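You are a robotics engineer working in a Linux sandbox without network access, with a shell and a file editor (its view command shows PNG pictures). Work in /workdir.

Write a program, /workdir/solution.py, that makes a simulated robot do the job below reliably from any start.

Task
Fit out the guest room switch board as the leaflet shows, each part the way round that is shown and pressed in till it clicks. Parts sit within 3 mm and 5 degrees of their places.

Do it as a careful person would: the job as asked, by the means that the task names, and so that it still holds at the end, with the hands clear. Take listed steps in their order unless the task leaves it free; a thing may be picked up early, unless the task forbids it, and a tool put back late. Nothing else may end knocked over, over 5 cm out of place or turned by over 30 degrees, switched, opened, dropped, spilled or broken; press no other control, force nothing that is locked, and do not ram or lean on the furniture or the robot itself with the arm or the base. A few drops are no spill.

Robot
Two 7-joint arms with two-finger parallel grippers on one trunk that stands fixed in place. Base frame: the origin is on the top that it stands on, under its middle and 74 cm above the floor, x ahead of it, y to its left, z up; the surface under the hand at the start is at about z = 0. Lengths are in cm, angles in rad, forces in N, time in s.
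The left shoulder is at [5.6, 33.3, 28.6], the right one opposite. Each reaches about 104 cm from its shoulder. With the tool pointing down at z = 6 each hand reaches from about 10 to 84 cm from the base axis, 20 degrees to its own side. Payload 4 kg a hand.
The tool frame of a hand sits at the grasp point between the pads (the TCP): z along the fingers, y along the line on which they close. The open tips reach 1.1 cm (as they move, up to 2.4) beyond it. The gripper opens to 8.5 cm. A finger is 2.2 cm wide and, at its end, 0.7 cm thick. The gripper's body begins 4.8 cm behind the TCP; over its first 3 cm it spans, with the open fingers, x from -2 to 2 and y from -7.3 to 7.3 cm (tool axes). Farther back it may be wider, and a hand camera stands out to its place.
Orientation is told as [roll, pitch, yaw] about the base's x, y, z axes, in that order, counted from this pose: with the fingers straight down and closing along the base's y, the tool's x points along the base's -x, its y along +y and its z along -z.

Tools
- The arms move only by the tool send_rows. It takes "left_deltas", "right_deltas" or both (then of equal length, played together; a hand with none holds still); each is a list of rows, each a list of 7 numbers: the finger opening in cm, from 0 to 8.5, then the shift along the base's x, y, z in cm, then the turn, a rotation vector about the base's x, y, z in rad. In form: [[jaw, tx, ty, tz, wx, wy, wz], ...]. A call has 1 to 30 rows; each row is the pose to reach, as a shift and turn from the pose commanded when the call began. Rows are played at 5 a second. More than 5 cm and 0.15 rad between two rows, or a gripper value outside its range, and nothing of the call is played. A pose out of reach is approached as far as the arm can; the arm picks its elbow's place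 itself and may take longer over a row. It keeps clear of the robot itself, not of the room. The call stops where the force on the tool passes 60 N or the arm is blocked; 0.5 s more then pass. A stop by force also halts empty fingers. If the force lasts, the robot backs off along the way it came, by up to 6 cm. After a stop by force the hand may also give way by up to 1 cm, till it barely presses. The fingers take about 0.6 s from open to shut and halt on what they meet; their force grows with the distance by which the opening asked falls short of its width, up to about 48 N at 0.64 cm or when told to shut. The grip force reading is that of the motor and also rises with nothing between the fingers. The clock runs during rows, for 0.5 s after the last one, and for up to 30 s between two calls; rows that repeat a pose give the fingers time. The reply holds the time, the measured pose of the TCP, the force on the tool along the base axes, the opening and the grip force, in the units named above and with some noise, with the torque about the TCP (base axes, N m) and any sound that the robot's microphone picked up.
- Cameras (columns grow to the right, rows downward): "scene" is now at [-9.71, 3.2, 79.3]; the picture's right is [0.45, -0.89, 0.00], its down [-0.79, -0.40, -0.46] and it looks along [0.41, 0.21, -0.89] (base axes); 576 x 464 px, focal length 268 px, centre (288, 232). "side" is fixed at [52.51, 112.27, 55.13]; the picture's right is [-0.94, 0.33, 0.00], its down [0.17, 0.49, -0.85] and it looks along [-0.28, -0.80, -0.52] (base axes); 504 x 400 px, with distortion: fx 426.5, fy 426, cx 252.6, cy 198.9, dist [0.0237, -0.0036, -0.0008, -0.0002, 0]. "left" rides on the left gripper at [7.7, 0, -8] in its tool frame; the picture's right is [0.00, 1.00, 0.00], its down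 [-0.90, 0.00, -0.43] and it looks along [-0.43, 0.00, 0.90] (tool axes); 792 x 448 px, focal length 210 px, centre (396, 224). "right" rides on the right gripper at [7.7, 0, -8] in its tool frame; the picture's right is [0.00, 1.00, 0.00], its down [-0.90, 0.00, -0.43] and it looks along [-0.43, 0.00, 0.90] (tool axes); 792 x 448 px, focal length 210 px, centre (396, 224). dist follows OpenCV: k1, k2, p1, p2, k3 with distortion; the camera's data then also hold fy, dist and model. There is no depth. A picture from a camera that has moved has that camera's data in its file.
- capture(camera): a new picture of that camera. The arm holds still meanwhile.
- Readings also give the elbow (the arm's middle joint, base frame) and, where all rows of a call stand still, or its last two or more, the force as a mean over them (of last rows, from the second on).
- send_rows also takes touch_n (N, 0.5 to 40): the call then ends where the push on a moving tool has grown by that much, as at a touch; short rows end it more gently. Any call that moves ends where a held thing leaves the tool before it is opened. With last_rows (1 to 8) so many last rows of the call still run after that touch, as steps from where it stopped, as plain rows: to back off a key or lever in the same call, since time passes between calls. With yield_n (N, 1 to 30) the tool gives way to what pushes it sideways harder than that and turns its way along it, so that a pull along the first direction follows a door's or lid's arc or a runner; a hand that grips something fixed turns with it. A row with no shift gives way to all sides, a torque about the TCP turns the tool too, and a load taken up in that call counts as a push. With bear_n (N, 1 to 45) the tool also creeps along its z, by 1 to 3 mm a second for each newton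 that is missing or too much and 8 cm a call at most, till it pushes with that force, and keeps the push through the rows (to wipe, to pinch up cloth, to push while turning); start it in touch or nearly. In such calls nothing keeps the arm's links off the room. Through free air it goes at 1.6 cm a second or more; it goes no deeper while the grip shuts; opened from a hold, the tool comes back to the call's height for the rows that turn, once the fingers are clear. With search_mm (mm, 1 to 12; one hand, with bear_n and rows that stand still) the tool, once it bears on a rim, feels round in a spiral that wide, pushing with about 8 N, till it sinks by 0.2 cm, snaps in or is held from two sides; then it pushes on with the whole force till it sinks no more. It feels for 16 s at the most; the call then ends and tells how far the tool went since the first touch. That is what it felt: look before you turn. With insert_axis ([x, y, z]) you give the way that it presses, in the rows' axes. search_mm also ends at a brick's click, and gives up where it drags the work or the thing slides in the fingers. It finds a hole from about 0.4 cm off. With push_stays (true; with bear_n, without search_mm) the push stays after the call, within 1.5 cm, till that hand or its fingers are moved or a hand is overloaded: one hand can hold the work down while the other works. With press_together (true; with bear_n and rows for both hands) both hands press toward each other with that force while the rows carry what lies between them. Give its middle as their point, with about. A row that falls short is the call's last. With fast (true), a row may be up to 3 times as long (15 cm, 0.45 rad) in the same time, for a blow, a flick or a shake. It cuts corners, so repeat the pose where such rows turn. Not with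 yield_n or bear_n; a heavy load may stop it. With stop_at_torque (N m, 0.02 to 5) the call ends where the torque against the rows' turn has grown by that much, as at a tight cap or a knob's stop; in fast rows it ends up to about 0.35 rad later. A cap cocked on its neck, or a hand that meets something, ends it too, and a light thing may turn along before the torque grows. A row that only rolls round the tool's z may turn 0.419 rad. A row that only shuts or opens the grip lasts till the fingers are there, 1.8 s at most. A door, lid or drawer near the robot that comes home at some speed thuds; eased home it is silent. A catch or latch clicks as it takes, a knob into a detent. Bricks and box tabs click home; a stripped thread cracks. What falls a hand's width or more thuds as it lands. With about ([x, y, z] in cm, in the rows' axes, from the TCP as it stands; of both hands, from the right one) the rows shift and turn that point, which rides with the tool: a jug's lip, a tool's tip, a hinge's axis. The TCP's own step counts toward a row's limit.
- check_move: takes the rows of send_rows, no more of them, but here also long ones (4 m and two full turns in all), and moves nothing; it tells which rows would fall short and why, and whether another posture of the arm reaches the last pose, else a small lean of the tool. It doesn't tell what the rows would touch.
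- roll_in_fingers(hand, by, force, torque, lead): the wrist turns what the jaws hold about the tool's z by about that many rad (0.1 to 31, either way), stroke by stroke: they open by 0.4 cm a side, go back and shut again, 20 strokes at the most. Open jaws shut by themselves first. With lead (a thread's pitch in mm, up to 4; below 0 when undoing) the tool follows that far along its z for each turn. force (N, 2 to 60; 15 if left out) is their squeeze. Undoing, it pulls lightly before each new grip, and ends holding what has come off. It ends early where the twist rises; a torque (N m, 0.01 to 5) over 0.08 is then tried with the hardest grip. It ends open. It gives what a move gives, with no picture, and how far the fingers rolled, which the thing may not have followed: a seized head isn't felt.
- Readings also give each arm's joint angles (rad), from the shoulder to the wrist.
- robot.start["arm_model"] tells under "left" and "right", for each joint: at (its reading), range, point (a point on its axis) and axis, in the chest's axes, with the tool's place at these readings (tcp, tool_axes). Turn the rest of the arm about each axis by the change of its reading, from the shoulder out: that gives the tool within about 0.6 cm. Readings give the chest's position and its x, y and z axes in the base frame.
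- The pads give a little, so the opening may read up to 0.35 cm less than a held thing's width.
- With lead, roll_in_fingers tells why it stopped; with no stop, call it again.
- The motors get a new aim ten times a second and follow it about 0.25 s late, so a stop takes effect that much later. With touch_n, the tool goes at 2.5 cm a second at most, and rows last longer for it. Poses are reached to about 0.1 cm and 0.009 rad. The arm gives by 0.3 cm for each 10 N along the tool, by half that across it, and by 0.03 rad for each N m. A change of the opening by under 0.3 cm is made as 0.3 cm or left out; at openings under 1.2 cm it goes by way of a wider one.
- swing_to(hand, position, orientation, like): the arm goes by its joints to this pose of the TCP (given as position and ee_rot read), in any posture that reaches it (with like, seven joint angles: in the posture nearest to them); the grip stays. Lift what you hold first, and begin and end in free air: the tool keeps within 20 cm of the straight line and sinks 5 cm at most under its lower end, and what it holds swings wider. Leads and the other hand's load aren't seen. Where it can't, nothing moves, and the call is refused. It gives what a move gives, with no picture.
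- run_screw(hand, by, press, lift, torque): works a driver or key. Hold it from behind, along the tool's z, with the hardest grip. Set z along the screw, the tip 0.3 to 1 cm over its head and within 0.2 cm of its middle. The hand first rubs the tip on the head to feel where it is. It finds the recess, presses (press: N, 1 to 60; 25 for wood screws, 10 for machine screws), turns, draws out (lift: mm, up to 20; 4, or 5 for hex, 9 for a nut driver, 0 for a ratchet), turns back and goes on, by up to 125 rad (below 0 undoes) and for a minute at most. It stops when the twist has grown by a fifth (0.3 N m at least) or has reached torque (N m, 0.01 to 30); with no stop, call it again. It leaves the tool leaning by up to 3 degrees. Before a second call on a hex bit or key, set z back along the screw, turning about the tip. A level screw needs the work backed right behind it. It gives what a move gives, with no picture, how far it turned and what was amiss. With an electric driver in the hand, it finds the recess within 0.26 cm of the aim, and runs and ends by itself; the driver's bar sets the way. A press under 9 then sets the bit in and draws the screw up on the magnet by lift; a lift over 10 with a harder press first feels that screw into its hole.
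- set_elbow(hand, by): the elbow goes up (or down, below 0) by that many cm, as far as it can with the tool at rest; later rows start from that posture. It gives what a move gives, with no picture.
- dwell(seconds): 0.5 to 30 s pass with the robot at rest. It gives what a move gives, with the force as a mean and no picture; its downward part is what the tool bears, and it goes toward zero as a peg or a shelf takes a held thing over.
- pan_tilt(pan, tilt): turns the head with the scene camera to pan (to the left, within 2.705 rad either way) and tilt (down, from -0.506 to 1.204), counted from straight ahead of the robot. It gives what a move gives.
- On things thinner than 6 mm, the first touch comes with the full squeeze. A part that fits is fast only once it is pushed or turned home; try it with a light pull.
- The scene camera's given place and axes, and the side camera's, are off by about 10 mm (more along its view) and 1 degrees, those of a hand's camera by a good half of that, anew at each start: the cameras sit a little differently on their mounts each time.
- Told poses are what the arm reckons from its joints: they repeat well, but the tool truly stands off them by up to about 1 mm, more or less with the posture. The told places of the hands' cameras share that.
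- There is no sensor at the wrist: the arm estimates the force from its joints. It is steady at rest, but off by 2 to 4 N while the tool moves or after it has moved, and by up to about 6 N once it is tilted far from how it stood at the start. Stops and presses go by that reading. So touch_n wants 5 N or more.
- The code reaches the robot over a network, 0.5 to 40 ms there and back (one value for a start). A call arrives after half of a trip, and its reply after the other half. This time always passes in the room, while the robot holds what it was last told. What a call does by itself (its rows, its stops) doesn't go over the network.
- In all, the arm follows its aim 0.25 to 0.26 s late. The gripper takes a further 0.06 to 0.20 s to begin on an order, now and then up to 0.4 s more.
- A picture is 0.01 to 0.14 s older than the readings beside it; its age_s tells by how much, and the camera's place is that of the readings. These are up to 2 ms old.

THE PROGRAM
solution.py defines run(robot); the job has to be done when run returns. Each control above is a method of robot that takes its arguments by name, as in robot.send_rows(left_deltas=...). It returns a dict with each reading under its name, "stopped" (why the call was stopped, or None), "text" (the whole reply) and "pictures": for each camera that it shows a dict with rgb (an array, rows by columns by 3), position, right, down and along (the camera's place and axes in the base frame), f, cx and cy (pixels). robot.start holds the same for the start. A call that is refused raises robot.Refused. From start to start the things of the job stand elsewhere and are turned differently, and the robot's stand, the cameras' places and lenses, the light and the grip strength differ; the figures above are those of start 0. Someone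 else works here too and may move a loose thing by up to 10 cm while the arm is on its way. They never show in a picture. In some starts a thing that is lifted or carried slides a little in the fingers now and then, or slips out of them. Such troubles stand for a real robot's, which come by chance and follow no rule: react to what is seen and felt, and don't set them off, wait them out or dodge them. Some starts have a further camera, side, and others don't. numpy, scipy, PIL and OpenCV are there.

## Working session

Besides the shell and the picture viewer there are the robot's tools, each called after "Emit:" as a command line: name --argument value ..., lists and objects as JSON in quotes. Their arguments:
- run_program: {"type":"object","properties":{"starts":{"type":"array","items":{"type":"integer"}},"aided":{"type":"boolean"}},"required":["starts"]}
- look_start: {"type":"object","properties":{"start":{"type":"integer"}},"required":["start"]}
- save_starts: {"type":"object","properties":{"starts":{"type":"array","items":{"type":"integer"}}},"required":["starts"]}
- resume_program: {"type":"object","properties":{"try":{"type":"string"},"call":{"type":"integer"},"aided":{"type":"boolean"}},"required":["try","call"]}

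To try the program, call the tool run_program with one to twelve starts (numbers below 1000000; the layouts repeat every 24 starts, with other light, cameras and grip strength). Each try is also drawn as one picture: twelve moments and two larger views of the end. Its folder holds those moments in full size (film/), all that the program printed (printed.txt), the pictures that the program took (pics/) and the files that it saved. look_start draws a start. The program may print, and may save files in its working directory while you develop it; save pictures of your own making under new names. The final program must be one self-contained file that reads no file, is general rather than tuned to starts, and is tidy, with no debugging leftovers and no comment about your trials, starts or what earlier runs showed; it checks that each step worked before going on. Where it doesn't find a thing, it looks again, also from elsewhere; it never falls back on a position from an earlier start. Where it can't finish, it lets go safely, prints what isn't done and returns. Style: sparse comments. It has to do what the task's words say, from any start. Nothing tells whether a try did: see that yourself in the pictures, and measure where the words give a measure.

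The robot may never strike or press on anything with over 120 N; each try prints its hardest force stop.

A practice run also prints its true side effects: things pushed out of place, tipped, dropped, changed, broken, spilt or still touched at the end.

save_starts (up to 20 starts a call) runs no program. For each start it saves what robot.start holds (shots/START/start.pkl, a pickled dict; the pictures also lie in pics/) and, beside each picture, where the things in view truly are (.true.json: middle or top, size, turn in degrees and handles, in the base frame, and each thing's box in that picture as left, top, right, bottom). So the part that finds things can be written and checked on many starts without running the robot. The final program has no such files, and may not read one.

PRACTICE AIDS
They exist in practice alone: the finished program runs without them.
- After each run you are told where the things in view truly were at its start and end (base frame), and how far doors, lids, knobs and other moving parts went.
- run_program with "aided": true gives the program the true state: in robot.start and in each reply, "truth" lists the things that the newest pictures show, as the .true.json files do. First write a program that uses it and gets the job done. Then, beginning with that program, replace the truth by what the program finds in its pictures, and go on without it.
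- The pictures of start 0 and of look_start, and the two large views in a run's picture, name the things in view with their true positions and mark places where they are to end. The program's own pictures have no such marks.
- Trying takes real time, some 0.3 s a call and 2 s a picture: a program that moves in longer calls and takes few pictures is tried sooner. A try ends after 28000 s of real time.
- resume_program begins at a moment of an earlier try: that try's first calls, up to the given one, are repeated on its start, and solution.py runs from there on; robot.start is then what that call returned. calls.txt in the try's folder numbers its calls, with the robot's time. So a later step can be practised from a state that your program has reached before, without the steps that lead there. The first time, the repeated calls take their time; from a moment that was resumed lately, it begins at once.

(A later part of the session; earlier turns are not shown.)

```bash
cd /workdir && cat src/e_sight.py
```

```text
# ---------------------------------------------------------------- colours

TONE = np.array([[1 / 3, 1, 0], [1 / 3, -1, -1], [1 / 3, 0, 1]], np.float32)

# Logarithms relative to the table: least and most lightness, red over green, blue over green.
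COLOURS = {
    'table': (-0.25, 0.03, 0, 0), 'white': (0.3, 0.9, 0.05, -0.035),
    'cream': (0.1, 0.8, 0.07, -0.1), 'grey': (-0.05, 0.22, 0.04, -0.025),
    'black': (-1.4, -0.45, 0.035, 0), 'ink': (-1.2, 0.0, 0.03, 0.02),
    'metal': (-0.25, 0.6, 0.04, -0.02), 'blue': (-0.45, 0.1, -0.3, 0.39),
    'brown': (-0.7, -0.1, 0.29, -0.19), 'red': (-0.6, 0.3, 0.8, -0.07),
    'amber': (-0.5, 0.3, 0.42, -0.4), 'green': (-0.9, -0.1, -0.57, -0.39),
    'brass': (-0.8, 0.5, 0.25, -0.86), 'wood': (-0.7, 0.0, 0.48, -0.6),
    'bay': (-0.7, 0.0, 0.08, -0.14),
}
FINISHES = list(itertools.product(COLOURS, (False, True)))
GLARE = (0.6, 0.06, -0.05)
UNLIKE, DOUBTFUL = -3.0, 0.3


def likeness(tone, material, top=None):
    """From 0 down to UNLIKE: how well colours go with a material's top, its side or either."""
    low, high, a, b = COLOURS[material]
    low, high = low - 0.7 * (not top), high - 0.1 * (top is False)
    light, red, blue = tone[..., 0], tone[..., 1], tone[..., 2]
    k = np.clip((red * a + blue * b) / (a * a + b * b + 1e-9), 0.55, 1.4)
    spread = 0.013 + 0.1 * float(np.hypot(a, b)) + 0.03 * np.maximum(-light - 0.1, 0)
    misfit = ((red - k * a) ** 2 + (blue - k * b) ** 2) / spread ** 2
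    return np.maximum(-(misfit + ((light - np.clip(light, low, high)) / 0.08) ** 2) / 2, UNLIKE)


def grade(view, room):
    """Give the view its colours relative to the table's own, and the table's extent."""
    tone = np.log(view.rgb + 12) @ TONE
    view.board = view.cover([apply(room.board, BOARD.hulls[0])] + [p.corners for p in room.fitted], 2)
    view.fixed = view.cover(room.fixtures(), 2) & ~view.board | view.blocked
    height, width = tone.shape[:2]
    small = cv2.resize(tone, (width // 4, height // 4), interpolation=cv2.INTER_AREA)
    ground = view.ground(np.stack(np.meshgrid(*map(np.arange, small.shape[1::-1])), -1) * 4 + 1.5)
    x, y, _ = np.moveaxis(apply(inv(room.leaflet), ground), -1, 0)
    usable = ~(view.fixed | view.board)[2::4, 2::4] & (x < 15) & (norm(ground - view.eye, axis=2) < 90)
    sure = usable & (ground[..., 0] > 0) & (np.abs(y) < 50)
    table = np.median(small[sure if sure.sum() > 200 else ~view.blocked[2::4, 2::4]], axis=0)
    for sigma in (20, 8, 4):
        weight = usable * np.exp(-(((small - table) / [0.3, 0.055, 0.055]) ** 2).sum(2))
        weight = cv2.erode(weight, np.ones((2, 2)))[..., None]
        spread = cv2.GaussianBlur(np.dstack([weight * small, weight]), (0, 0), sigma)
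        table = (spread[..., :3] + 0.01 * table) / (spread[..., 3:] + 0.01)
    view.tone = tone - cv2.resize(table.astype(np.float32), (width, height))
    plain = cv2.erode((weight > 0.3).astype(np.uint8), np.ones((3, 3), np.uint8)) | sure
    _, labels = cv2.connectedComponents(plain)
    top = np.argwhere(np.isin(labels, np.unique(labels[sure])))[:, ::-1] * 4 + 2
    extent = np.zeros((height, width), np.uint8)
    if len(top):
        cv2.fillConvexPoly(extent, cv2.convexHull(top.astype(np.int32)), 1)
    view.table = extent > 0

    grain = 1.5 * np.median(np.abs(view.tone[view.table & ~view.fixed & ~view.board, 1:])) if len(top) else 0
    if grain > 0.0055:
        view.tone[..., 1:] = cv2.GaussianBlur(view.tone[..., 1:], (0, 0), min(float(grain) * 100, 1.3))
    view.tone[(view.rgb.max(2) > 249) & (view.rgb.min(2) > 215)] = GLARE
    view.usual = likeness(view.tone, 'table', True)
    expected = {'cream': [apply(room.board, BOARD.hulls[0])], 'black': room.open_bays(),
                'bay': room.open_bays()}
    for part in room.fitted:
        for hull, face in list(zip(part.shape.hulls, part.shape.first))[part.kind in MODULAR:]:
            expected.setdefault(part.shape.material[face], []).append(apply(part.T, hull))
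    for material, blocks in expected.items():
        inside = view.cover(blocks, 2)
        if material == 'cream':
            inside &= depth_inside(view.cover(room.open_bays())) < 3
        view.usual[inside] = np.maximum(view.usual[inside], likeness(view.tone[inside], material))
    return view


# ---------------------------------------------------------------- recognising parts

Guess = namedtuple('Guess', 'merit kind T')


class Part:
    def __init__(self, kind, T, quality=0.0):
        self.kind, self.shape, self.T = kind, SHAPES[kind], T
        self.gain, self.quality = 0.0, quality

    @property
    def middle(self):
        return apply(self.T, self.shape.middle)

    @property
    def corners(self):
        return apply(self.T, self.shape.corners)

    @property
    def raised(self):
        return self.middle[2] > 3

    @property
    def blocks(self):
        return [apply(self.T, hull) for hull in self.shape.hulls[:4]]

    def may_be(self, kind):
        """Modules of one width are hard to tell apart unless they face up."""
        return self.T[2, 2] < 0.9 and {kind, self.kind} <= MODULAR and (kind in WIDE) == (self.kind in WIDE)


@lru_cache(None)
def rests(kind):
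    """The ways in which a part can lie on a level surface, upright first, with its middle over 0."""
    shape = SHAPES[kind]
    solid = np.vstack(shape.hulls[:3 if kind in ('neon', 'regulator') else 2])
    weights = [ConvexHull(hull).volume for hull in shape.hulls[:2]]
    centre = np.average([hull.mean(0) for hull in shape.hulls[:2]], 0, weights)
    found = [np.eye(4)]
    for across, axis in ((0, Y), (1, -X))[:1 if kind in ROUND else 2]:
        hull = ConvexHull(solid[:, [across, 2]])
        for (u, w, offset), ends in zip(hull.equations, hull.simplices):
            under = (hull.points[ends] - centre[[across, 2]]) @ [-w, u]
            R = turn(axis * np.arctan2(u, -w))
            if u > -0.01 and under.prod() < 0 and all(R[2] @ T[2, :3] < 0.99 for T in found):
                found.append(pose([*-(R @ shape.middle)[:2], -offset], R))
    return found


@lru_cache(20000)
def skin(kind, direction, cell):
    """Evenly spread points of a part as seen from a direction, with their normals and finishes."""
    shape, sight = SHAPES[kind], unit(np.array(direction, float))
    u = unit(np.cross(sight, [0.47, 0.86, 0.21]))
    plane = np.array([u, np.cross(sight, u)])
    flat = shape.corners @ plane.T
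    eye = 300 * sight
    rays = np.stack(np.meshgrid(*map(np.arange, flat.min(0), flat.max(0), (cell, cell))), -1)
    rays = rays.reshape(-1, 2) @ plane - eye
    depth, face = shape.cast(eye, rays)
    hit = face >= 0
    finishes = np.array([FINISHES.index((m, False)) for m in shape.material])
    return eye + rays[hit] * depth[hit, None], shape.normals[face[hit]], finishes[face[hit]]


class Patch:
    """How much better each finish explains the pixels round a point than the background does."""

    def __init__(self, view, point, others, on_board):
        self.view = view
        self.hidden = view.fixed | view.cover([b for p in others for b in p.blocks], 1)
        if not on_board:
            self.hidden |= view.board
        pixels = view.project(point + grid((-6, 6), (-6, 6), (-2, 3.5)))
        size = np.array(view.tone.shape[1::-1])
        self.low = np.clip(pixels.min(0), 0, size - 2).astype(int)
        self.high = np.clip(pixels.max(0), self.low + 1, size - 1).astype(int)
        window = np.s_[self.low[1]:self.high[1] + 1, self.low[0]:self.high[0] + 1]
        self.free = np.pad(~self.hidden[window][1:-1, 1:-1], 1)
        tone = np.ascontiguousarray(view.tone[window])
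        self.gains = (np.array([likeness(tone, *f) for f in FINISHES]) - view.usual[window]) * self.free

    def gain(self, kind, T, shifts=np.zeros((1, 3)), cell=0.3):
        """For each shift of a part: the gain summed over it, its area in sight and its whole area."""
        middle = apply(T, SHAPES[kind].middle)
        direction = np.round(unit(self.view.eye - middle) @ T[:3, :3] * 1.8 / cell)
        points, normals, finishes = skin(kind, tuple(direction), cell)
        moves = self.view.project(middle + shifts) - self.view.project(middle)
        pixels = self.view.project(apply(T, points)) + 0.5 - self.low
        u, v = (np.clip(pixels[:, i] + moves[:, i, None], 0, self.high[i] - self.low[i]).astype(int)
                for i in (0, 1))
        gains = self.gains[finishes + (normals @ T[2, :3] > 0.7), v, u]
        return gains.sum(1) * cell ** 2, self.free[v, u].sum(1) * cell ** 2, len(points) * cell ** 2


def best_views(views, point, on_board, count=3):
    """The nearest views that have the point's surroundings in plain sight."""
    ranked = []
    for view in views:
        pixels = view.project(point + grid((-2, 0, 2), (-2, 0, 2), (-1, 1)))[None]
        lost = sample(view.fixed if on_board else view.fixed | view.board, pixels, 1).mean()
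        if lost < 0.6:
            ranked.append((norm(view.eye - point) * (1 + 2 * lost), len(ranked), view))
    return [view for _, _, view in sorted(ranked)[:count]]


def settle(kind, T, patches, freedom=ON_TABLE, reaches=(3, 2, 1.5)):
    """Fit a part to the edges in the patches and rate it by its edges and colours."""
    T, agreement = fit([p.view for p in patches], SHAPES[kind], T, freedom, reaches,
                       [p.hidden for p in patches])
    part = Part(kind, T)
    gain, seen, whole = np.sum([np.hstack(p.gain(kind, T, cell=0.12)) for p in patches], 0)
    part.gain = (gain - 0.6 * seen) * (0.2 + agreement)
    contrast = gain / max(seen, 0.4 * whole)
    part.quality = agreement * min(contrast / 2 + part.raised, 1)
    return part


def blotchiness(patch, kind, T):
    """How much the colour varies within the faces and marks of a module's front."""
    view, shape = patch.view, SHAPES[kind]
    half = 2.05 if kind in WIDE else 1.05
    outline = view.cover([apply(T, grid((-half, half), (-2.05, 2.05), (FACE,)))]) & ~patch.hidden
    pixels = np.argwhere(outline)[:, ::-1]
    if len(pixels) < 30:
        return 0.0
    rays = view.rays(pixels[:, None] + grid((-0.8, 0, 0.8), (-0.8, 0, 0.8))).reshape(-1, 3)
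    face = shape.cast(apply(inv(T), view.eye), rays @ T[:3, :3])[1].reshape(len(pixels), -1)
    kinds = [(m, *np.round(n)) for m, n in zip(shape.material, shape.normals)]
    label = np.array([kinds.index(k) for k in kinds] + [-1])[face]
    shares = np.column_stack([(label == k).mean(1) for k in np.unique(label)] + [pixels - pixels.mean(0)])
    colours = np.log(view.rgb[outline] + 12)
    return np.log(np.var(colours - shares @ np.linalg.lstsq(shares, colours, rcond=None)[0]))


def read_marks(part, patches, kinds):
    """Tell from a module's front which of its look-alikes it is, and which way round."""
    alike = [k for group in LOOKALIKES if part.kind in group for k in group if k in kinds] or [part.kind]
    facing = [p for p in patches if apply(inv(part.T), p.view.eye)[2] > FACE + 3]
    options = []
    for kind in alike:
        for angle in np.arange(0, 6 if kind in MARKED else 1, np.pi / 2 if kind in WIDE else np.pi):
            T = part.T @ pose(R=turn(Z * angle))
            if abs(np.sin(angle)) < 0.5 or T[2, 2] > 0.9:
                options.append((kind, T))

    def merit(option):
        return (0.3 * sum(p.gain(*option, cell=0.12)[0][0] for p in patches)
                - sum(blotchiness(p, *option) for p in facing))

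    return max(options, key=merit) if len(options) > 1 else options[0]


def best_shift(patches, kind, T, shifts):
    merit = sum(gain - 0.6 * seen for gain, seen, _ in (p.gain(kind, T, shifts) for p in patches))
    return Guess(merit.max(), kind, shifted(T, shifts[merit.argmax()]))


def best_guesses(guesses, count=1):
    return sorted(guesses, key=lambda guess: -guess.merit)[:count]


def identify(views, point, kinds, others, again=True):
    """The part, lying flat on the table, that best explains what is seen round a point."""
    patches = [Patch(v, point, others, False) for v in best_views(views, point, False)]
    if not patches:
        return None
    shifts = grid(np.arange(-1.6, 1.7, 0.4), np.arange(-1.6, 1.7, 0.4), (0,))
    guesses = []
    for kind in sorted(set(kinds) - {'frame'}):
        for rest in rests(kind):
            count = 24 if abs(rest[2, 2]) < 0.99 else 1 if kind in ROUND else 12
            poses = [pose(point * [1, 1, 0], turn(Z * np.pi / 12 * i)) @ rest for i in range(count)]
            guesses += best_guesses(best_shift(patches, kind, T, shifts) for T in poses)
    guesses = best_guesses(guesses, 6)
    parts = [settle(kind, T, patches) for merit, kind, T in guesses if merit > max(0.5, 0.6 * guesses[0].merit)]
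    if not parts:
        return None
    part = max(parts, key=lambda p: p.gain * (1.05 if p.T[2, 2] > 0.99 else 1))
    if again and norm((part.middle - point)[:2]) > 1.0:
        return identify(views, part.middle, kinds, others, False)
    return settle(*read_marks(part, patches, kinds), patches)


def blobs(view, known):
    """Distances and pixels of what the view shows besides the table, the board and known parts."""
    strange = (view.usual < UNLIKE + 0.3) & (view.table | view.board) & ~view.fixed
    strange &= ~view.cover([b for p in known for b in p.blocks], 3)
    strange = cv2.morphologyEx(strange.astype(np.uint8), cv2.MORPH_CLOSE, np.ones((3, 3), np.uint8))
    strange = cv2.morphologyEx(strange, cv2.MORPH_OPEN, np.ones((5, 5), np.uint8))
    _, _, stats, middles = cv2.connectedComponentsWithStats(strange)
    found = []
    for stat, pixel in zip(stats[1:], middles[1:]):
        point = view.ground(pixel, 1.3)
        depth = apply(view.inverse, point)[2]
        area = stat[4] * depth ** 3 / norm(point - view.eye) / view.f ** 2
        if 0.8 < area < 110 and view.overlooks(point):
            found.append((norm(point - view.eye), pixel))
    return found


def stands_alone(part, view, known):
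    """Whether a part is a thing of its own rather than a patch on something larger."""
    ring = view.cover(part.blocks, 7) & ~view.cover(part.blocks, 4)
    ring &= ~view.fixed & ~view.cover([b for p in known for b in p.blocks], 3)
    return (view.usual[ring] < UNLIKE + 0.3).sum() <= 0.6 * ring.sum()


def find_frame(views):
    """The frame, flat on the table or else lying across something."""
    frame, found = SHAPES['frame'], []
    for view in views:
        wood = (likeness(view.tone, 'wood') > -1.5) & (view.table | view.board) & ~view.fixed
        points = view.ground(np.argwhere(wood)[:, ::-1], 0.6)
        points = points[norm(points - view.eye, axis=1) < 55]
        if len(points) > 800:
            found.append((len(points), len(found), view, wood, view.project(np.median(points, 0))))
    found = [f[2:] for f in sorted(found, reverse=True)[:4]]
    views, off_wood = [f[0] for f in found], [depth_inside(~wood) for _, wood, _ in found]
    ring = grid((-12.1, 12.1), (-6.7, 6.7), (0.6,))[[0, 1, 3, 2]]
    ring = np.linspace(ring, np.roll(ring, 1, 0), 15)

    def misfit(step, T):
        pixels = [v.project(apply(nudged(T, step), ring)) for v in views]
        return np.ravel([sample(far, p) * (1 - sample(v.fixed, p, 1)) for v, far, p in zip(views, off_wood, pixels)])

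    best = Part('frame', None)
    for floor, (view, wood, pixel) in itertools.product((0, 5.5, 3), found):
        if floor and best.quality > 0.55:
            break
        _, T = match_plan(view, floor + 0.6, view.ground(pixel, floor + 0.6), 15, (15, 9.5), frame_pattern,
                          np.arange(0, np.pi, np.pi / 60), 0.5, wood)
        T = shifted(T, -0.6 * Z)
        if floor:
            scale = np.repeat([1, 0.08], 3)
            steps = least_squares(lambda x: misfit((x - 1) * scale, T), np.ones(6), diff_step=0.15, loss='soft_l1')
            T = nudged(T, (steps.x - 1) * scale)
        T, agreement = fit(views, frame, T, ANY_WAY if floor else ON_TABLE, (8, 6, 4, 3, 2, 1.5), doubt=(3, 0.5))
        if agreement > best.quality + 0.1 * bool(floor):
            best.T, best.quality = T, agreement
    return best if best.quality > 0.35 else None


# ---------------------------------------------------------------- parts that have fallen

def fresh_edges(view, room):
    """Note how far each pixel is, for eight directions, from an edge that nothing known accounts for."""
    known = (view.fixed | view.cover([b for p in room.loose for b in p.blocks], 3)).astype(np.uint8)
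    for shape, T in [(BOARD, room.board)] + [(p.shape, p.T) for p in room.fitted]:
        points, along = shape.edges_seen(apply(inv(T), view.eye))
        dashes = view.project(apply(T, points[:, None] + [[-0.24], [0.24]] * along[:, None]))
        cv2.polylines(known, np.round(dashes.clip(-1e4, 1e4)).astype(np.int32), False, 1, 2)
    edges = (cv2.Canny(view.rgb.astype(np.uint8), 20, 40, L2gradient=True) > 0) & (known == 0)
    dx, dy = cv2.Sobel(view.rgb, -1, 1, 0), cv2.Sobel(view.rgb, -1, 0, 1)
    doubled = np.arctan2(-2 * (dx * dy).sum(2), (dy ** 2 - dx ** 2).sum(2))
    view.fresh = np.array([depth_inside(~edges | (np.cos(doubled - np.pi / 4 * i) < 0.77)) for i in range(8)])
    view.oddness = edges + 0.15 * (view.usual < UNLIKE + 0.3) * (known == 0)


def odd_places(views, room, count=3):
    """The points on and round the board where the pictures agree most on something unknown."""
    points = apply(room.board, grid(np.arange(-18, 19), np.arange(-11, 12), (1.6 - BOARD_TOP, 1.5)))
    beside = box_distance(points * [1, 1, 0], room.board, BOARD.hulls[0])
    points = points[np.where(points[:, 2] > BOARD_TOP, beside < 1.5, beside > 0.2)]
    votes, seen = 0, 0
    for view in views:
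        pixels, sigma = view.project(points)[None], 1.3 * view.f / norm(view.eye - room.board[:3, 3])
        hidden = sample(view.fixed, pixels, 1) + sample(view.board, pixels) * (points[:, 2] < BOARD_TOP)
        votes += np.sqrt(sample(cv2.GaussianBlur(view.oddness, (0, 0), sigma), pixels)) * (hidden < 0.5)
        seen += hidden < 0.5
    odds = (votes / np.maximum(seen, 2))[0]
    for _ in range(count):
        yield points[odds.argmax()]
        odds[norm(points - points[odds.argmax()], axis=1) < 3] = 0


@lru_cache(8000)
def contour(kind, direction):
    return SHAPES[kind].edges_seen(300 * unit(np.array(direction, float)))


def edge_gain(view, kind, T, shifts, slack):
    """For each shift of a part, by how much fresh edges within slack speak for it."""
    middle = apply(T, SHAPES[kind].middle)
    points, along = contour(kind, tuple(np.round(unit(view.eye - middle) @ T[:3, :3] * 6)))
    points, along = points[::2], along[::2]
    scale = apply(view.inverse, middle)[2] / view.f
    pixels = view.project(apply(T, points))
    dashes = view.project(apply(T, points + 0.44 * along)) - pixels
    moves = view.project(middle + shifts) - view.project(middle) + 0.5
    u, v = (np.clip(pixels[:, i] + moves[:, i, None], 0, view.rgb.shape[1 - i] - 1).astype(int) for i in (0, 1))
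    away = view.fresh[np.round(heading(dashes.T) * 8 / np.pi).astype(int) % 8, v, u] * scale
    return (1 / (1 + (away / slack) ** 2) - 0.3) @ norm(dashes, axis=1) * scale


def find_tumbled(views, point, kind, others):
    """A part that lies anyhow near a point, on or against other things."""
    patches = [Patch(v, point, others, True) for v in best_views(views, point, True)]
    if len(patches) < 2:
        return None

    def place(T, shifts, slack):
        merit = sum(p.gain(kind, T, shifts)[0] + 2 * edge_gain(p.view, kind, T, shifts, slack) for p in patches)
        return Guess(merit.max(), kind, shifted(T, shifts[merit.argmax()]))

    centred = pose(-SHAPES[kind].middle)
    coarse = grid(np.arange(-1.8, 1.9, 0.6), np.arange(-1.8, 1.9, 0.6), (-1.2, -0.4, 0.4, 1.2))
    turns = [turn(Z * yaw) @ rest[:3, :3] for rest in rests(kind) for yaw in np.arange(24) * np.pi / 12]
    turns += list(Rotation.from_quat(RANDOM.normal(size=(700, 4))).as_matrix())
    parts = []
    for guess in best_guesses((place(pose(point, R) @ centred, coarse, 0.45) for R in turns), 12):
        for spread in np.geomspace(0.25, 0.04, 70):
            T = nudged(guess.T @ inv(centred), np.r_[0, 0, 0, RANDOM.normal(0, spread, 3)]) @ centred
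            shifts = grid(*[(-1.5, 0, 1.5)] * 3) * spread
            guess, = best_guesses(place(P, shifts, 0.1 + spread) for P in (guess.T, T))
        part = settle(kind, guess.T, patches, ANY_WAY)
        part.gain = place(part.T, np.zeros((1, 3)), 0.12).merit / len(patches)
        parts.append(part)
    best = max(parts, key=lambda p: p.gain)
    part = settle(*read_marks(best, patches, [kind]), patches, ANY_WAY)
    part.gain = best.gain
    return part


# ---------------------------------------------------------------- taking stock

def confirm_parts(views, room):
    """Refine the known parts that the pictures show, and strike off those that are gone."""
    for part in [p for p in room.loose if p.kind != 'frame']:
        near = [v for v in best_views(views, part.middle, part.raised) if v.overlooks(part.middle)]
        others = [p for p in room.loose if p is not part]
        patches = [Patch(v, part.middle, others, part.raised) for v in near]
        patches = [p for p in patches if np.divide(*p.gain(part.kind, part.T)[1:]) > 0.6]
        if patches:
            again = settle(part.kind, part.T, patches)
            if again.quality < DOUBTFUL:
                room.loose.remove(part)
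            elif again.quality > 0.8 * part.quality or norm(difference(again.T, part.T)) > 0.4:
                part.T, part.quality = again.T, again.quality


def unexplained(views, room, heights):
    """Points at the given heights where the pictures show something unknown, each with its picture."""
    tried, count = [], -1
    while count < len(room.loose):
        count = len(room.loose)
        seeds = [(distance, i, pixel) for i, v in enumerate(views) for distance, pixel in blobs(v, room.loose)]
        for (_, i, pixel), height in itertools.product(sorted(seeds, key=lambda seed: seed[0]), heights):
            point = views[i].ground(pixel, height)
            beside = box_distance(point * [1, 1, 0], room.board, BOARD.hulls[0])
            borne = beside < 1.5 if height > BOARD_TOP else beside > 0.2
            taken = views[i].cover([b for p in room.loose[count:] for b in p.blocks], 3)[int(pixel[1]), int(pixel[0])]
            if borne and not taken and room.ours(point) and all(norm(point - p) > 0.9 for p in tried):
                tried.append(point)
                yield views[i], point


def take_stock(views, room, wanted, lost=None):
    """Bring the list of loose parts up to date with new pictures. A part of the lost kind may lie anyhow."""
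    for view in views:
        grade(view, room)
    confirm_parts(views, room)
    if 'frame' in wanted - room.stock():
        room.loose += filter(None, [find_frame(views)])
    for view, point in unexplained(views, room, [1.3]):
        part = identify(views, point, wanted, room.loose)
        if part and part.quality > DOUBTFUL and stands_alone(part, view, room.loose):
            if lost and part.quality < 0.6:
                for v in best_views(views, part.middle, True):
                    fresh_edges(v, room)
                leaning = find_tumbled(views, part.middle, lost, room.loose)
                part = leaning if leaning and leaning.quality > part.quality + 0.12 else part
            missing = wanted - room.stock()
            if part.kind not in missing:
                part = Part(next(filter(part.may_be, missing), part.kind), part.T, part.quality)
            room.loose.append(part)
    if lost in wanted - room.stock():
        for view in views:
            fresh_edges(view, room)
        points = [*odd_places(views, room)] + [point for _, point in itertools.islice(unexplained(views, room, [2]), 3)]
        found = [find_tumbled(views, point, lost, room.loose) for point in points]
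        for p in found: p and LOG('  tumbled?', p.middle, p.T[2, :3], 'gain', p.gain, 'q', p.quality)  #DEV
        found = [part for part in found if part and part.quality > DOUBTFUL + 0.1 and part.gain > 2]
        room.loose += sorted(found, key=lambda part: -part.gain)[:1]
    room.chart(views)
```

```bash
cd /workdir && cat src/g_plan.py src/h_job.py
```

```text
# ---------------------------------------------------------------- planning grasps

BACK, DETOUR = 5.0, 2.6
Plan = namedtuple('Plan', 'cost part arm hold width jaw goal direct')
NO_PLAN = Plan(np.inf, *[None] * 7)


def grip_box(kind):
    """The block of a part that the fingers take: its low and high corner."""
    hull = SHAPES[kind].hulls[:2][-1]
    return hull.min(0), hull.max(0)


def symmetries(kind):
    count = 12 if kind in ROUND else 1 if kind in MARKED else 2
    return [pose(R=turn(Z * 2 * np.pi * i / count)) for i in range(count)]


def tip_corners(R, opening):
    """The two corners of the finger tips, from the TCP, the lower one first."""
    return sorted(grid((-1.1, 1.1), (0,), (tip_length(opening),)) @ R.T, key=lambda p: p[2])


@lru_cache(None)
def fitting_holds(kind):
    """Grasps with which an upright part can be pushed home: (cost, tool pose in its axes, width)."""
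    low, high = grip_box(kind)
    across = 0 if kind == 'frame' else 1
    width, depth = (high - low)[across], high[2] - low[2] - 0.24
    holds = []
    for pitch, flip in grid(np.radians(np.arange(-42, 43, 7)), (0, np.pi)[:1 + (kind in MARKED + ('frame',))]):
        R = downward(flip + np.pi / 2 * (1 - across)) @ turn(Y * pitch)
        lower, upper = tip_corners(R, width)
        slope = max(abs(np.tan(pitch)), 1e-6)
        lead = (min(2.2 * np.cos(pitch), depth / slope) - depth * slope) / 2
        corner = np.r_[(low + high)[:2] / 2, high[2] - depth] - lead * unit((upper - lower) * [1, 1, 0])
        holds += [(4 * pitch ** 2, S @ pose(corner - lower, R), width) for S in symmetries(kind)]
    return sorted(holds, key=lambda hold: hold[0])


def moving_holds(part):
    """Grasps of a part as it lies, each with a pose in which it can be set down again."""
    is_round, floor = part.kind in ROUND, part.corners[:, 2].min()
    axes = [bearing(angle) for angle in np.arange(0, 6.2, np.pi / (12 if is_round else 2))]
    for axis in {'frame': axes[::2], 'carrier': axes + [Z, -Z]}.get(part.kind, axes):
        closing = part.T[:3, :3] @ axis
        if abs(closing[2]) > (0.14 if is_round else 0.6):
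            continue
        low, high = (part.shape.low, part.shape.high) if axis[2] else grip_box(part.kind)
        middle, width = apply(part.T, (low + high) / 2), (high - low)[np.abs(axis).argmax()]
        down = unit(closing * closing[2] - Z)
        level = np.column_stack([np.cross(closing, down), closing, down])
        spins = np.array([0, np.pi]) + (np.pi / 2 - heading(axis)) * is_round
        ends = [np.eye(4)] + [rest @ pose(R=turn(Z * spin)) for rest in rests(part.kind)[1:] for spin in spins]
        ends = [end for end in ends if abs(end[2, :3] @ axis) < 0.02 and end[2, 2] > part.T[2, 2] - 0.3]
        fingers = hand_points(round(width + 0.1, 1))[0]
        edge = np.abs(level[:, 0] @ part.T[:3, :3]) @ (high - low) / 2 + 0.2
        offsets = (0,) if is_round else (0, -min(edge, 3), min(edge, 3))
        for pitch, offset in grid(np.radians(np.arange(-56, 57, 7)), offsets):
            R = level @ turn(Y * pitch)
            T = pose(middle + offset * level[:, 0] - R[:, 2] * (tip_length(width) - 0.55), R)
            hold = inv(part.T) @ shifted(T, Z * max(0, floor + 0.22 - apply(T, fingers)[:, 2].min()))
            for end in ends:
                lean = np.arccos(-(end @ hold)[2, 2].clip(-1, 1))
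                if lean < 1.0 and not (offset and (abs(pitch) > 0.5 or abs(lean - abs(pitch)) > 0.3)):
                    cost = pitch ** 2 + lean ** 2 + 2 * abs(closing[2]) + 2 * (1 - end[2, 2]) + bool(offset)
                    drop = max(0, 0.12 - apply(end @ hold, fingers)[:, 2].min())
                    yield cost + drop, hold, width, shifted(end, Z * drop)


def rough_holds(part):
    """Grasps of what stands out of a cornered or wedged part, which may swing round in the fingers."""
    points = apply(part.T, part.shape.samples[:, :3])
    floor, top = points[:, 2].min(), points[:, 2].max()
    end = shifted(part.T, -np.r_[part.middle[:2], floor])
    depths = np.unique(np.minimum([0.6, 1.0, 1.5, 2.0], top - floor - 0.25))
    for depth, yaw, pitch in grid(depths, np.arange(24) * np.pi / 12, np.radians(np.arange(-56, 57, 14))):
        R = downward(yaw) @ turn(Y * pitch)
        upper = points[points[:, 2] > top - depth] @ downward(yaw)
        middle, width = downward(yaw) @ (upper.min(0) + upper.max(0)) / 2, np.ptp(upper[:, 1])
        T = pose(middle - R[:, 2] * (tip_length(width) - 0.55), R)
        T[2, 3] = top - depth - tip_corners(R, width / 2)[0][2]
        askew = 1 - np.abs(R[:, 1] @ part.T[:3, :3]).max()
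        yield 2 * pitch ** 2 + 8 * askew + 2 * (2 - depth), inv(part.T) @ T, width, end


def way_in(T):
    """A pose from which the camera overlooks a grasp, one just short of the grasp, and the grasp."""
    short = T @ pose(-BACK * Z)
    return shifted(short, Z * max(0, 14.5 - (short @ CAMERA)[2, 3])), short, T


class Planner:
    def __init__(self, room, arms):
        self.room, self.arms = room, arms
        self.failed = []

    def awkwardness(self, arm, T, jaw, part=None):
        """The cost of bringing the open hand to a pose and away again; infinite if it can't be done."""
        poses = *way_in(T), shifted(T, BACK * Z)
        cost = max(arm.strain(P) for P in poses)
        cost += sum(2.0 for a, F in self.failed if a is arm and norm(difference(F, T) / [8, 8, 8, 1, 1, 1]) < 0.2)
        if cost == np.inf:
            return cost
        fingers, hand = hand_points(round(jaw, 1))
        hand = np.vstack([apply(P, hand) for P in poses])
        gap = min(self.room.clearance(apply(T, fingers), part), self.room.clearance(hand, part) - 0.5,
                  hand[:, 2].min() - 0.5)
        return cost + max(0, 0.7 - gap) if gap > 0.12 else np.inf

    def pick(self, arm, part, hold, width):
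        """The cost of a grasp, and the opening to come with."""
        return min((self.awkwardness(arm, part.T @ hold, width + play, part) + extra, width + play)
                   for play, extra in ((1.4, 0), (0.7, 0.45)))

    def fitting(self, part, seat, best=NO_PLAN):
        """The best way to take a part straight to its seat, if there is one that beats the best so far."""
        if part.T[2, 2] < 0.998:
            return best
        doubt = 3 * max(0, 0.6 - part.quality) + norm(part.middle - seat[:3, 3]) / 300
        for (cost, hold, width), arm in itertools.product(fitting_holds(part.kind), self.arms):
            cost += doubt
            if cost + 0.4 >= best.cost:
                break
            taking, jaw = self.pick(arm, part, hold, width)
            for S in symmetries(part.kind) if cost + taking + 0.4 < best.cost else ():
                total = cost + taking + self.awkwardness(arm, seat @ S @ hold, width + 0.8, part)
                total += norm(difference(seat @ S, part.T)[3:]) * (0.5 if part.kind == 'frame' else 0.02)
                if total < best.cost:
                    best = Plan(total, part, arm, hold, width, jaw, seat @ S, True)
        return best

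    def spots(self, arm, part, seat):
        """Free places on the table to set a part down on, handy ones first."""
        room = self.room
        free = room.bare & (room.low_distance(PLAN + Z, part) > 0.7) & (room.tall_distance(PLAN) > 4)
        space = depth_inside(free) - norm(part.shape.high[:2]) * (0.75 if part.kind == 'frame' else 1)
        radius = norm((PLAN - arm.shoulder)[..., :2], axis=2)
        cost = norm(PLAN - part.middle, axis=2) + norm(PLAN - seat[:3, 3], axis=2)
        cost += 4 * np.abs(radius - np.clip(radius, 29, 64)) - 3 * np.minimum(space, 8)
        cost -= 3 * np.minimum(room.tall_distance(PLAN + 12 * Z), 13) + 2 * np.minimum(PLAN[..., 0], 13)
        cost[space < 3] = np.inf
        for _ in range(8):
            at = np.unravel_index(cost.argmin(), cost.shape)
            if cost[at] == np.inf:
                return
            yield PLAN[at]
            cost[norm(PLAN - PLAN[at], axis=2) < 9] = np.inf

    def setting_down(self, arm, part, hold, width, end, seat, spots, limit=np.inf):
        """The cost and the pose of the best place to leave a part for its next grasp."""
        options = []
        for (rank, spot), yaw in itertools.product(enumerate(spots), np.arange(12) * np.pi / 6):
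            T = pose(spot, turn(Z * yaw)) @ end
            cost = 0.08 * rank + norm(difference(T, part.T)[3:]) * (0.5 if part.kind == 'frame' else 0.1)
            if cost < limit:
                options.append((cost + self.awkwardness(arm, T @ hold, width + 1.2, part), T))
        best, there = (limit, None), Part(part.kind, end, 1.0)
        for cost, there.T in sorted(options, key=lambda option: option[0])[:30]:
            if cost + 0.6 < best[0]:
                best = min(best, (cost + self.next_cost(there, seat), there.T), key=lambda option: option[0])
        return best

    def next_cost(self, part, seat):
        """The cost of fitting a part from where it lies, or of the grasp that turns it further up."""
        if part.T[2, 2] > 0.99:
            return self.fitting(part, seat, NO_PLAN._replace(cost=6)).cost
        holds = [h for h in moving_holds(part) if h[3][2, 2] > part.T[2, 2] + 0.3]
        return DETOUR + min([8] + [1 + cost + self.pick(arm, part, hold, width)[0] for arm in self.arms
                                   for cost, hold, width, _ in sorted(holds, key=lambda h: h[0])[:3]])

    def moving(self, part, seat, best=NO_PLAN, holds=moving_holds):
        """The best way to stand a part up somewhere handier, if there is one that beats the best so far."""
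        spots = {arm: list(self.spots(arm, part, seat)) for arm in self.arms}
        tries = Counter()
        for (cost, hold, width, end), arm in itertools.product(
                sorted(holds(part), key=lambda option: option[0]), self.arms):
            cost += DETOUR + 3 * max(0, 0.6 - part.quality)
            if cost + 0.7 >= best.cost:
                break
            taking, jaw = self.pick(arm, part, hold, width)
            if cost + taking + 0.7 < best.cost and tries[arm, round(end[2, 2])] < 3:
                tries[arm, round(end[2, 2])] += 1
                further, T = self.setting_down(arm, part, hold, width, end, seat, spots[arm], best.cost - cost - taking)
                if T is not None:
                    best = Plan(cost + taking + further, part, arm, hold, width, jaw, T, False)
        return best

    def pressing(self, arm, part, point, jaw, yaws):
        """The cost and the pose with which the finger tips bear on a point of a part."""
        best = (np.inf, None)
        for pitch, yaw in grid(np.radians(sorted(range(-42, 43, 7), key=abs)), yaws):
            if 4 * pitch ** 2 < best[0]:
                R = downward(yaw) @ turn(Y * pitch)
                lower, upper = tip_corners(R, jaw)
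                T = part.T @ pose(point - (lower if pitch else (lower + upper) / 2), R)
                cost = 4 * pitch ** 2 + self.awkwardness(arm, shifted(T, 0.4 * Z), jaw, part)
                best = min(best, (cost + 0.02 * norm(difference(T, arm.goal)[3:]), T), key=lambda option: option[0])
        return best

    def plan(self, parts, seat):
        best = NO_PLAN
        for part in parts:
            best = self.fitting(part, seat, best)
        for part in parts:
            if best.cost > DETOUR + 0.7:
                best = self.moving(part, seat, best)
        for part in parts:
            if best is NO_PLAN and part.kind == 'frame':
                part.T = part.T @ symmetries('frame')[1]
                best = self.moving(part, seat)
            elif best is NO_PLAN:
                best = self.moving(part, seat, holds=rough_holds)
        return best


# ---------------------------------------------------------------- getting to know the table

def viewpoint(point, R, distance, off_axis=0.2):
    """The tool pose that has the point in the clear part of the hand camera's picture."""
    camera = R @ CAMERA[:3, :3]
    eye = point - distance * camera @ [0, -np.sin(off_axis), np.cos(off_axis)]
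    return pose(eye - R @ CAMERA[:3, 3], R)


def station(arm, azimuth, radius, z, spin):
    place = arm.shoulder * [1, 1, 0] + radius * bearing(azimuth) + z * Z
    return pose(place, downward(azimuth + np.pi - spin))


class Bench:
    """Finds the board, calibrates the hand cameras on it and keeps track of the parts."""

    def __init__(self, robot):
        self.rig = Rig(robot)
        self.left, self.right = self.arms = list(self.rig.arms.values())
        self.room, self.parked = None, set()

    def find_board(self):
        view = self.rig.view('scene', self.rig.robot.start['pictures']['scene'])
        for pan in (0.5, 0.0, 1.0, -0.5, None):
            ahead = view.ground(view.centre, BOARD_TOP)
            score, board = match_plan(view, BOARD_TOP, ahead, 35, (14.5, 9), board_pattern,
                                      np.arange(-np.pi, 0, np.pi / 60), 0.5)
            if score > 0.5:
                break
            if pan is None:
                raise Trouble('the board is not in sight')
            self.rig.call('pan_tilt', pan=pan, tilt=1.1)
            view = self.rig.look('scene')
        _, leaflet = match_plan(view, 0.6, board[:3, 3] + 24 * X, 14, (1.5, 23), leaflet_pattern,
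                                np.arange(-0.4, 0.41, 0.02))
        self.room = Room(board, leaflet, [arm.shoulder for arm in self.arms])
        score, corner = match_plan(view, 0.6, leaflet[:3, 3] - 52 * Y, 14, (1.5, 10),
                                   lambda points: leaflet_pattern(points + 21 * Y), np.arange(-0.3, 0.31, 0.02))
        if score > 0.6:
            self.room.next_leaflet = corner @ pose([-2, -19, 0])

    def find_leaflet(self, views):
        rough = self.room.leaflet
        yaws = heading(rough[:, 0]) + np.arange(-0.07, 0.071, 0.01)
        score, T = max((match_plan(v, 0.6, rough[:3, 3], 6, (1.5, 23), leaflet_pattern, yaws) for v in views),
                       key=lambda match: match[0])
        if score > 0.6:
            self.room.leaflet = T

    def park(self, arm):
        if arm not in self.parked:
            q = arm.posture(arm.goal)
            spin = np.clip(wrap(q[3] + q[5]), -2, 2)
            self.travel(arm, station(arm, 1.35 if arm is self.left else -0.15, 28, 21, spin))
            self.parked.add(arm)

    def go(self, arm, target, jaw=None, then=(), alone=True):
        if alone:
            self.park(self.left if arm is self.right else self.right)
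        self.parked.discard(arm)
        self.travel(arm, target, jaw, then)

    def travel(self, arm, target, jaw=None, then=()):
        """Go to the target, if need be by way of easy postures."""
        here, there = (heading(T[:3, 3] - arm.shoulder) for T in (arm.goal, target))
        for azimuth in (here, there):
            try:
                return arm.travel(target, self.room, jaw, then)
            except OutOfReach:
                with suppress(OutOfReach):
                    arm.travel(station(arm, azimuth, 30, 15, 0), self.room)
        arm.travel(target, self.room, jaw, then)

    def roomy(self, arm, T):
        points = apply(T, np.vstack(hand_points(8.5)))
        return arm.strain(T) < 0.5 and self.room.tall_distance(points).min() > 3

    def board_views(self, arm):
        """Pictures of the board from all sides, each with the board's pose in the camera's axes."""
        sights = []
        for spin, sideways, distance in ((2.2, 0.4, 16), (0.9, -0.4, 19), (-0.3, 0.0, 24),
                                         (-1.2, 0.4, 19), (-2.2, -0.4, 16))[::-1]:
            middle = self.room.board[:3, 3]
            azimuth = heading(middle - arm.shoulder)
            for farther, inward in itertools.product((0, 4, 8), (0, 0.15, -0.15, 0.3, -0.3, 0.45)):
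                lean = sideways * bearing(azimuth) + inward * bearing(azimuth + np.pi / 2)
                T = viewpoint(middle, downward(azimuth + np.pi - spin, lean), distance + farther)
                if self.roomy(arm, T):
                    try:
                        self.go(arm, T, 8.5)
                        break
                    except OutOfReach:
                        continue
            view = arm.look()
            yaws = heading(self.room.board[:, 0]) + grid((0, np.pi), np.arange(-0.075, 0.08, 0.015)).sum(1)
            _, T = match_plan(view, BOARD_TOP, middle, 6, (14.5, 9), board_pattern, yaws)
            T, agreement = max((fit([view], BOARD, shifted(T, (T[:3, 3] - view.eye) * k), ANY_WAY,
                                    (8, 6, 4, 3, 2, 1.5), doubt=(5, 1)) for k in (-0.07, 0, 0.07)),
                               key=lambda result: result[1])
            if agreement > 0.6:
                sights.append((view, view.inverse @ T))
                self.room.board = pose([*T[:2, 3], BOARD_TOP], turn(Z * heading(T[:, 0])))
        if len(sights) < 3:
            raise Trouble(f'the {arm.side} camera did not see the board well')
        return sights

    def calibrate(self):
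        """Solve for the cameras' mounts, the arms' small offsets and the board's pose."""
        sights = self.board_views(self.right) + self.board_views(self.left)
        rough = self.room.board

        def misfit(x):
            self.room.board = board = nudged(rough, x[:3] @ ON_TABLE)
            for arm, own in zip(self.arms, x[3:].reshape(2, 9)):
                arm.mount, arm.offset = nudged(np.eye(4), own[:6]), own[6:]
            return np.concatenate(
                [difference(view.arm.camera_pose(view.told) @ seen, board) * np.repeat([1, 12], 3)
                 for view, seen in sights] + [0.15 * arm.offset for arm in self.arms])

        error = misfit(least_squares(misfit, np.zeros(21), loss='soft_l1', f_scale=0.04).x)
        if np.median(np.abs(error)) > 0.06:
            raise Trouble('the pictures of the board do not agree')
        for view, _ in sights:
            view.place()
        return [view for view, _ in sights]

    def look_round(self, place, distance=20):
        """Pictures of a place from three sides."""
        views = []
        arms = sorted(self.arms, key=lambda arm: abs(norm((place - arm.shoulder)[:2]) - 42) + 12 * (arm in self.parked))
        for side in (0.5, 2.6, 4.7):
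            options = []
            for arm, yaw, (toward, lean) in itertools.product(
                    arms, np.arange(12) * np.pi / 6, grid(np.arange(6) * np.pi / 3, (0.1, 0.35, 0.6))):
                T = viewpoint(place, downward(yaw, lean * bearing(toward)), distance)
                sight = unit(apply(T, CAMERA[:3, 3]) - place)
                cost = 4 * norm(sight - unit(Z + 0.55 * bearing(side))) + lean + 1.5 * arms.index(arm)
                options.append((cost + 0.15 * norm(difference(T, arm.goal)[3:]), len(options), arm, T))
            for _, _, arm, T in itertools.islice((o for o in sorted(options) if self.roomy(*o[2:])), 3):
                with suppress(OutOfReach):
                    self.go(arm, T, 8.5)
                    views.append(arm.look())
                    break
        return views

    def sweep(self, askew=0.0):
        """Pictures of the whole table; askew varies the points of view."""
        views = []
        stops = [(self.left, a, r, -1.57) for a, r in (
            (-1.15, 24), (-0.55, 36), (0.05, 32), (0.45, 46), (0.45, 24), (0.85, 46), (1.25, 44), (1.1, 22), (1.7, 30))]
        stops += [(self.right, 0.75, 40, 1.57), (self.right, 1.2, 38, 1.57)]
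        for arm, azimuth, radius, spin in stops:
            for nearer in (0, 4, 8, 12):
                T = station(arm, azimuth + 0.15 * askew, radius - nearer, 19, spin + askew)
                if self.roomy(arm, T):
                    try:
                        self.go(arm, T, 8.5)
                    except OutOfReach:
                        continue
                    views.append(arm.look())
                    break
        return views
```

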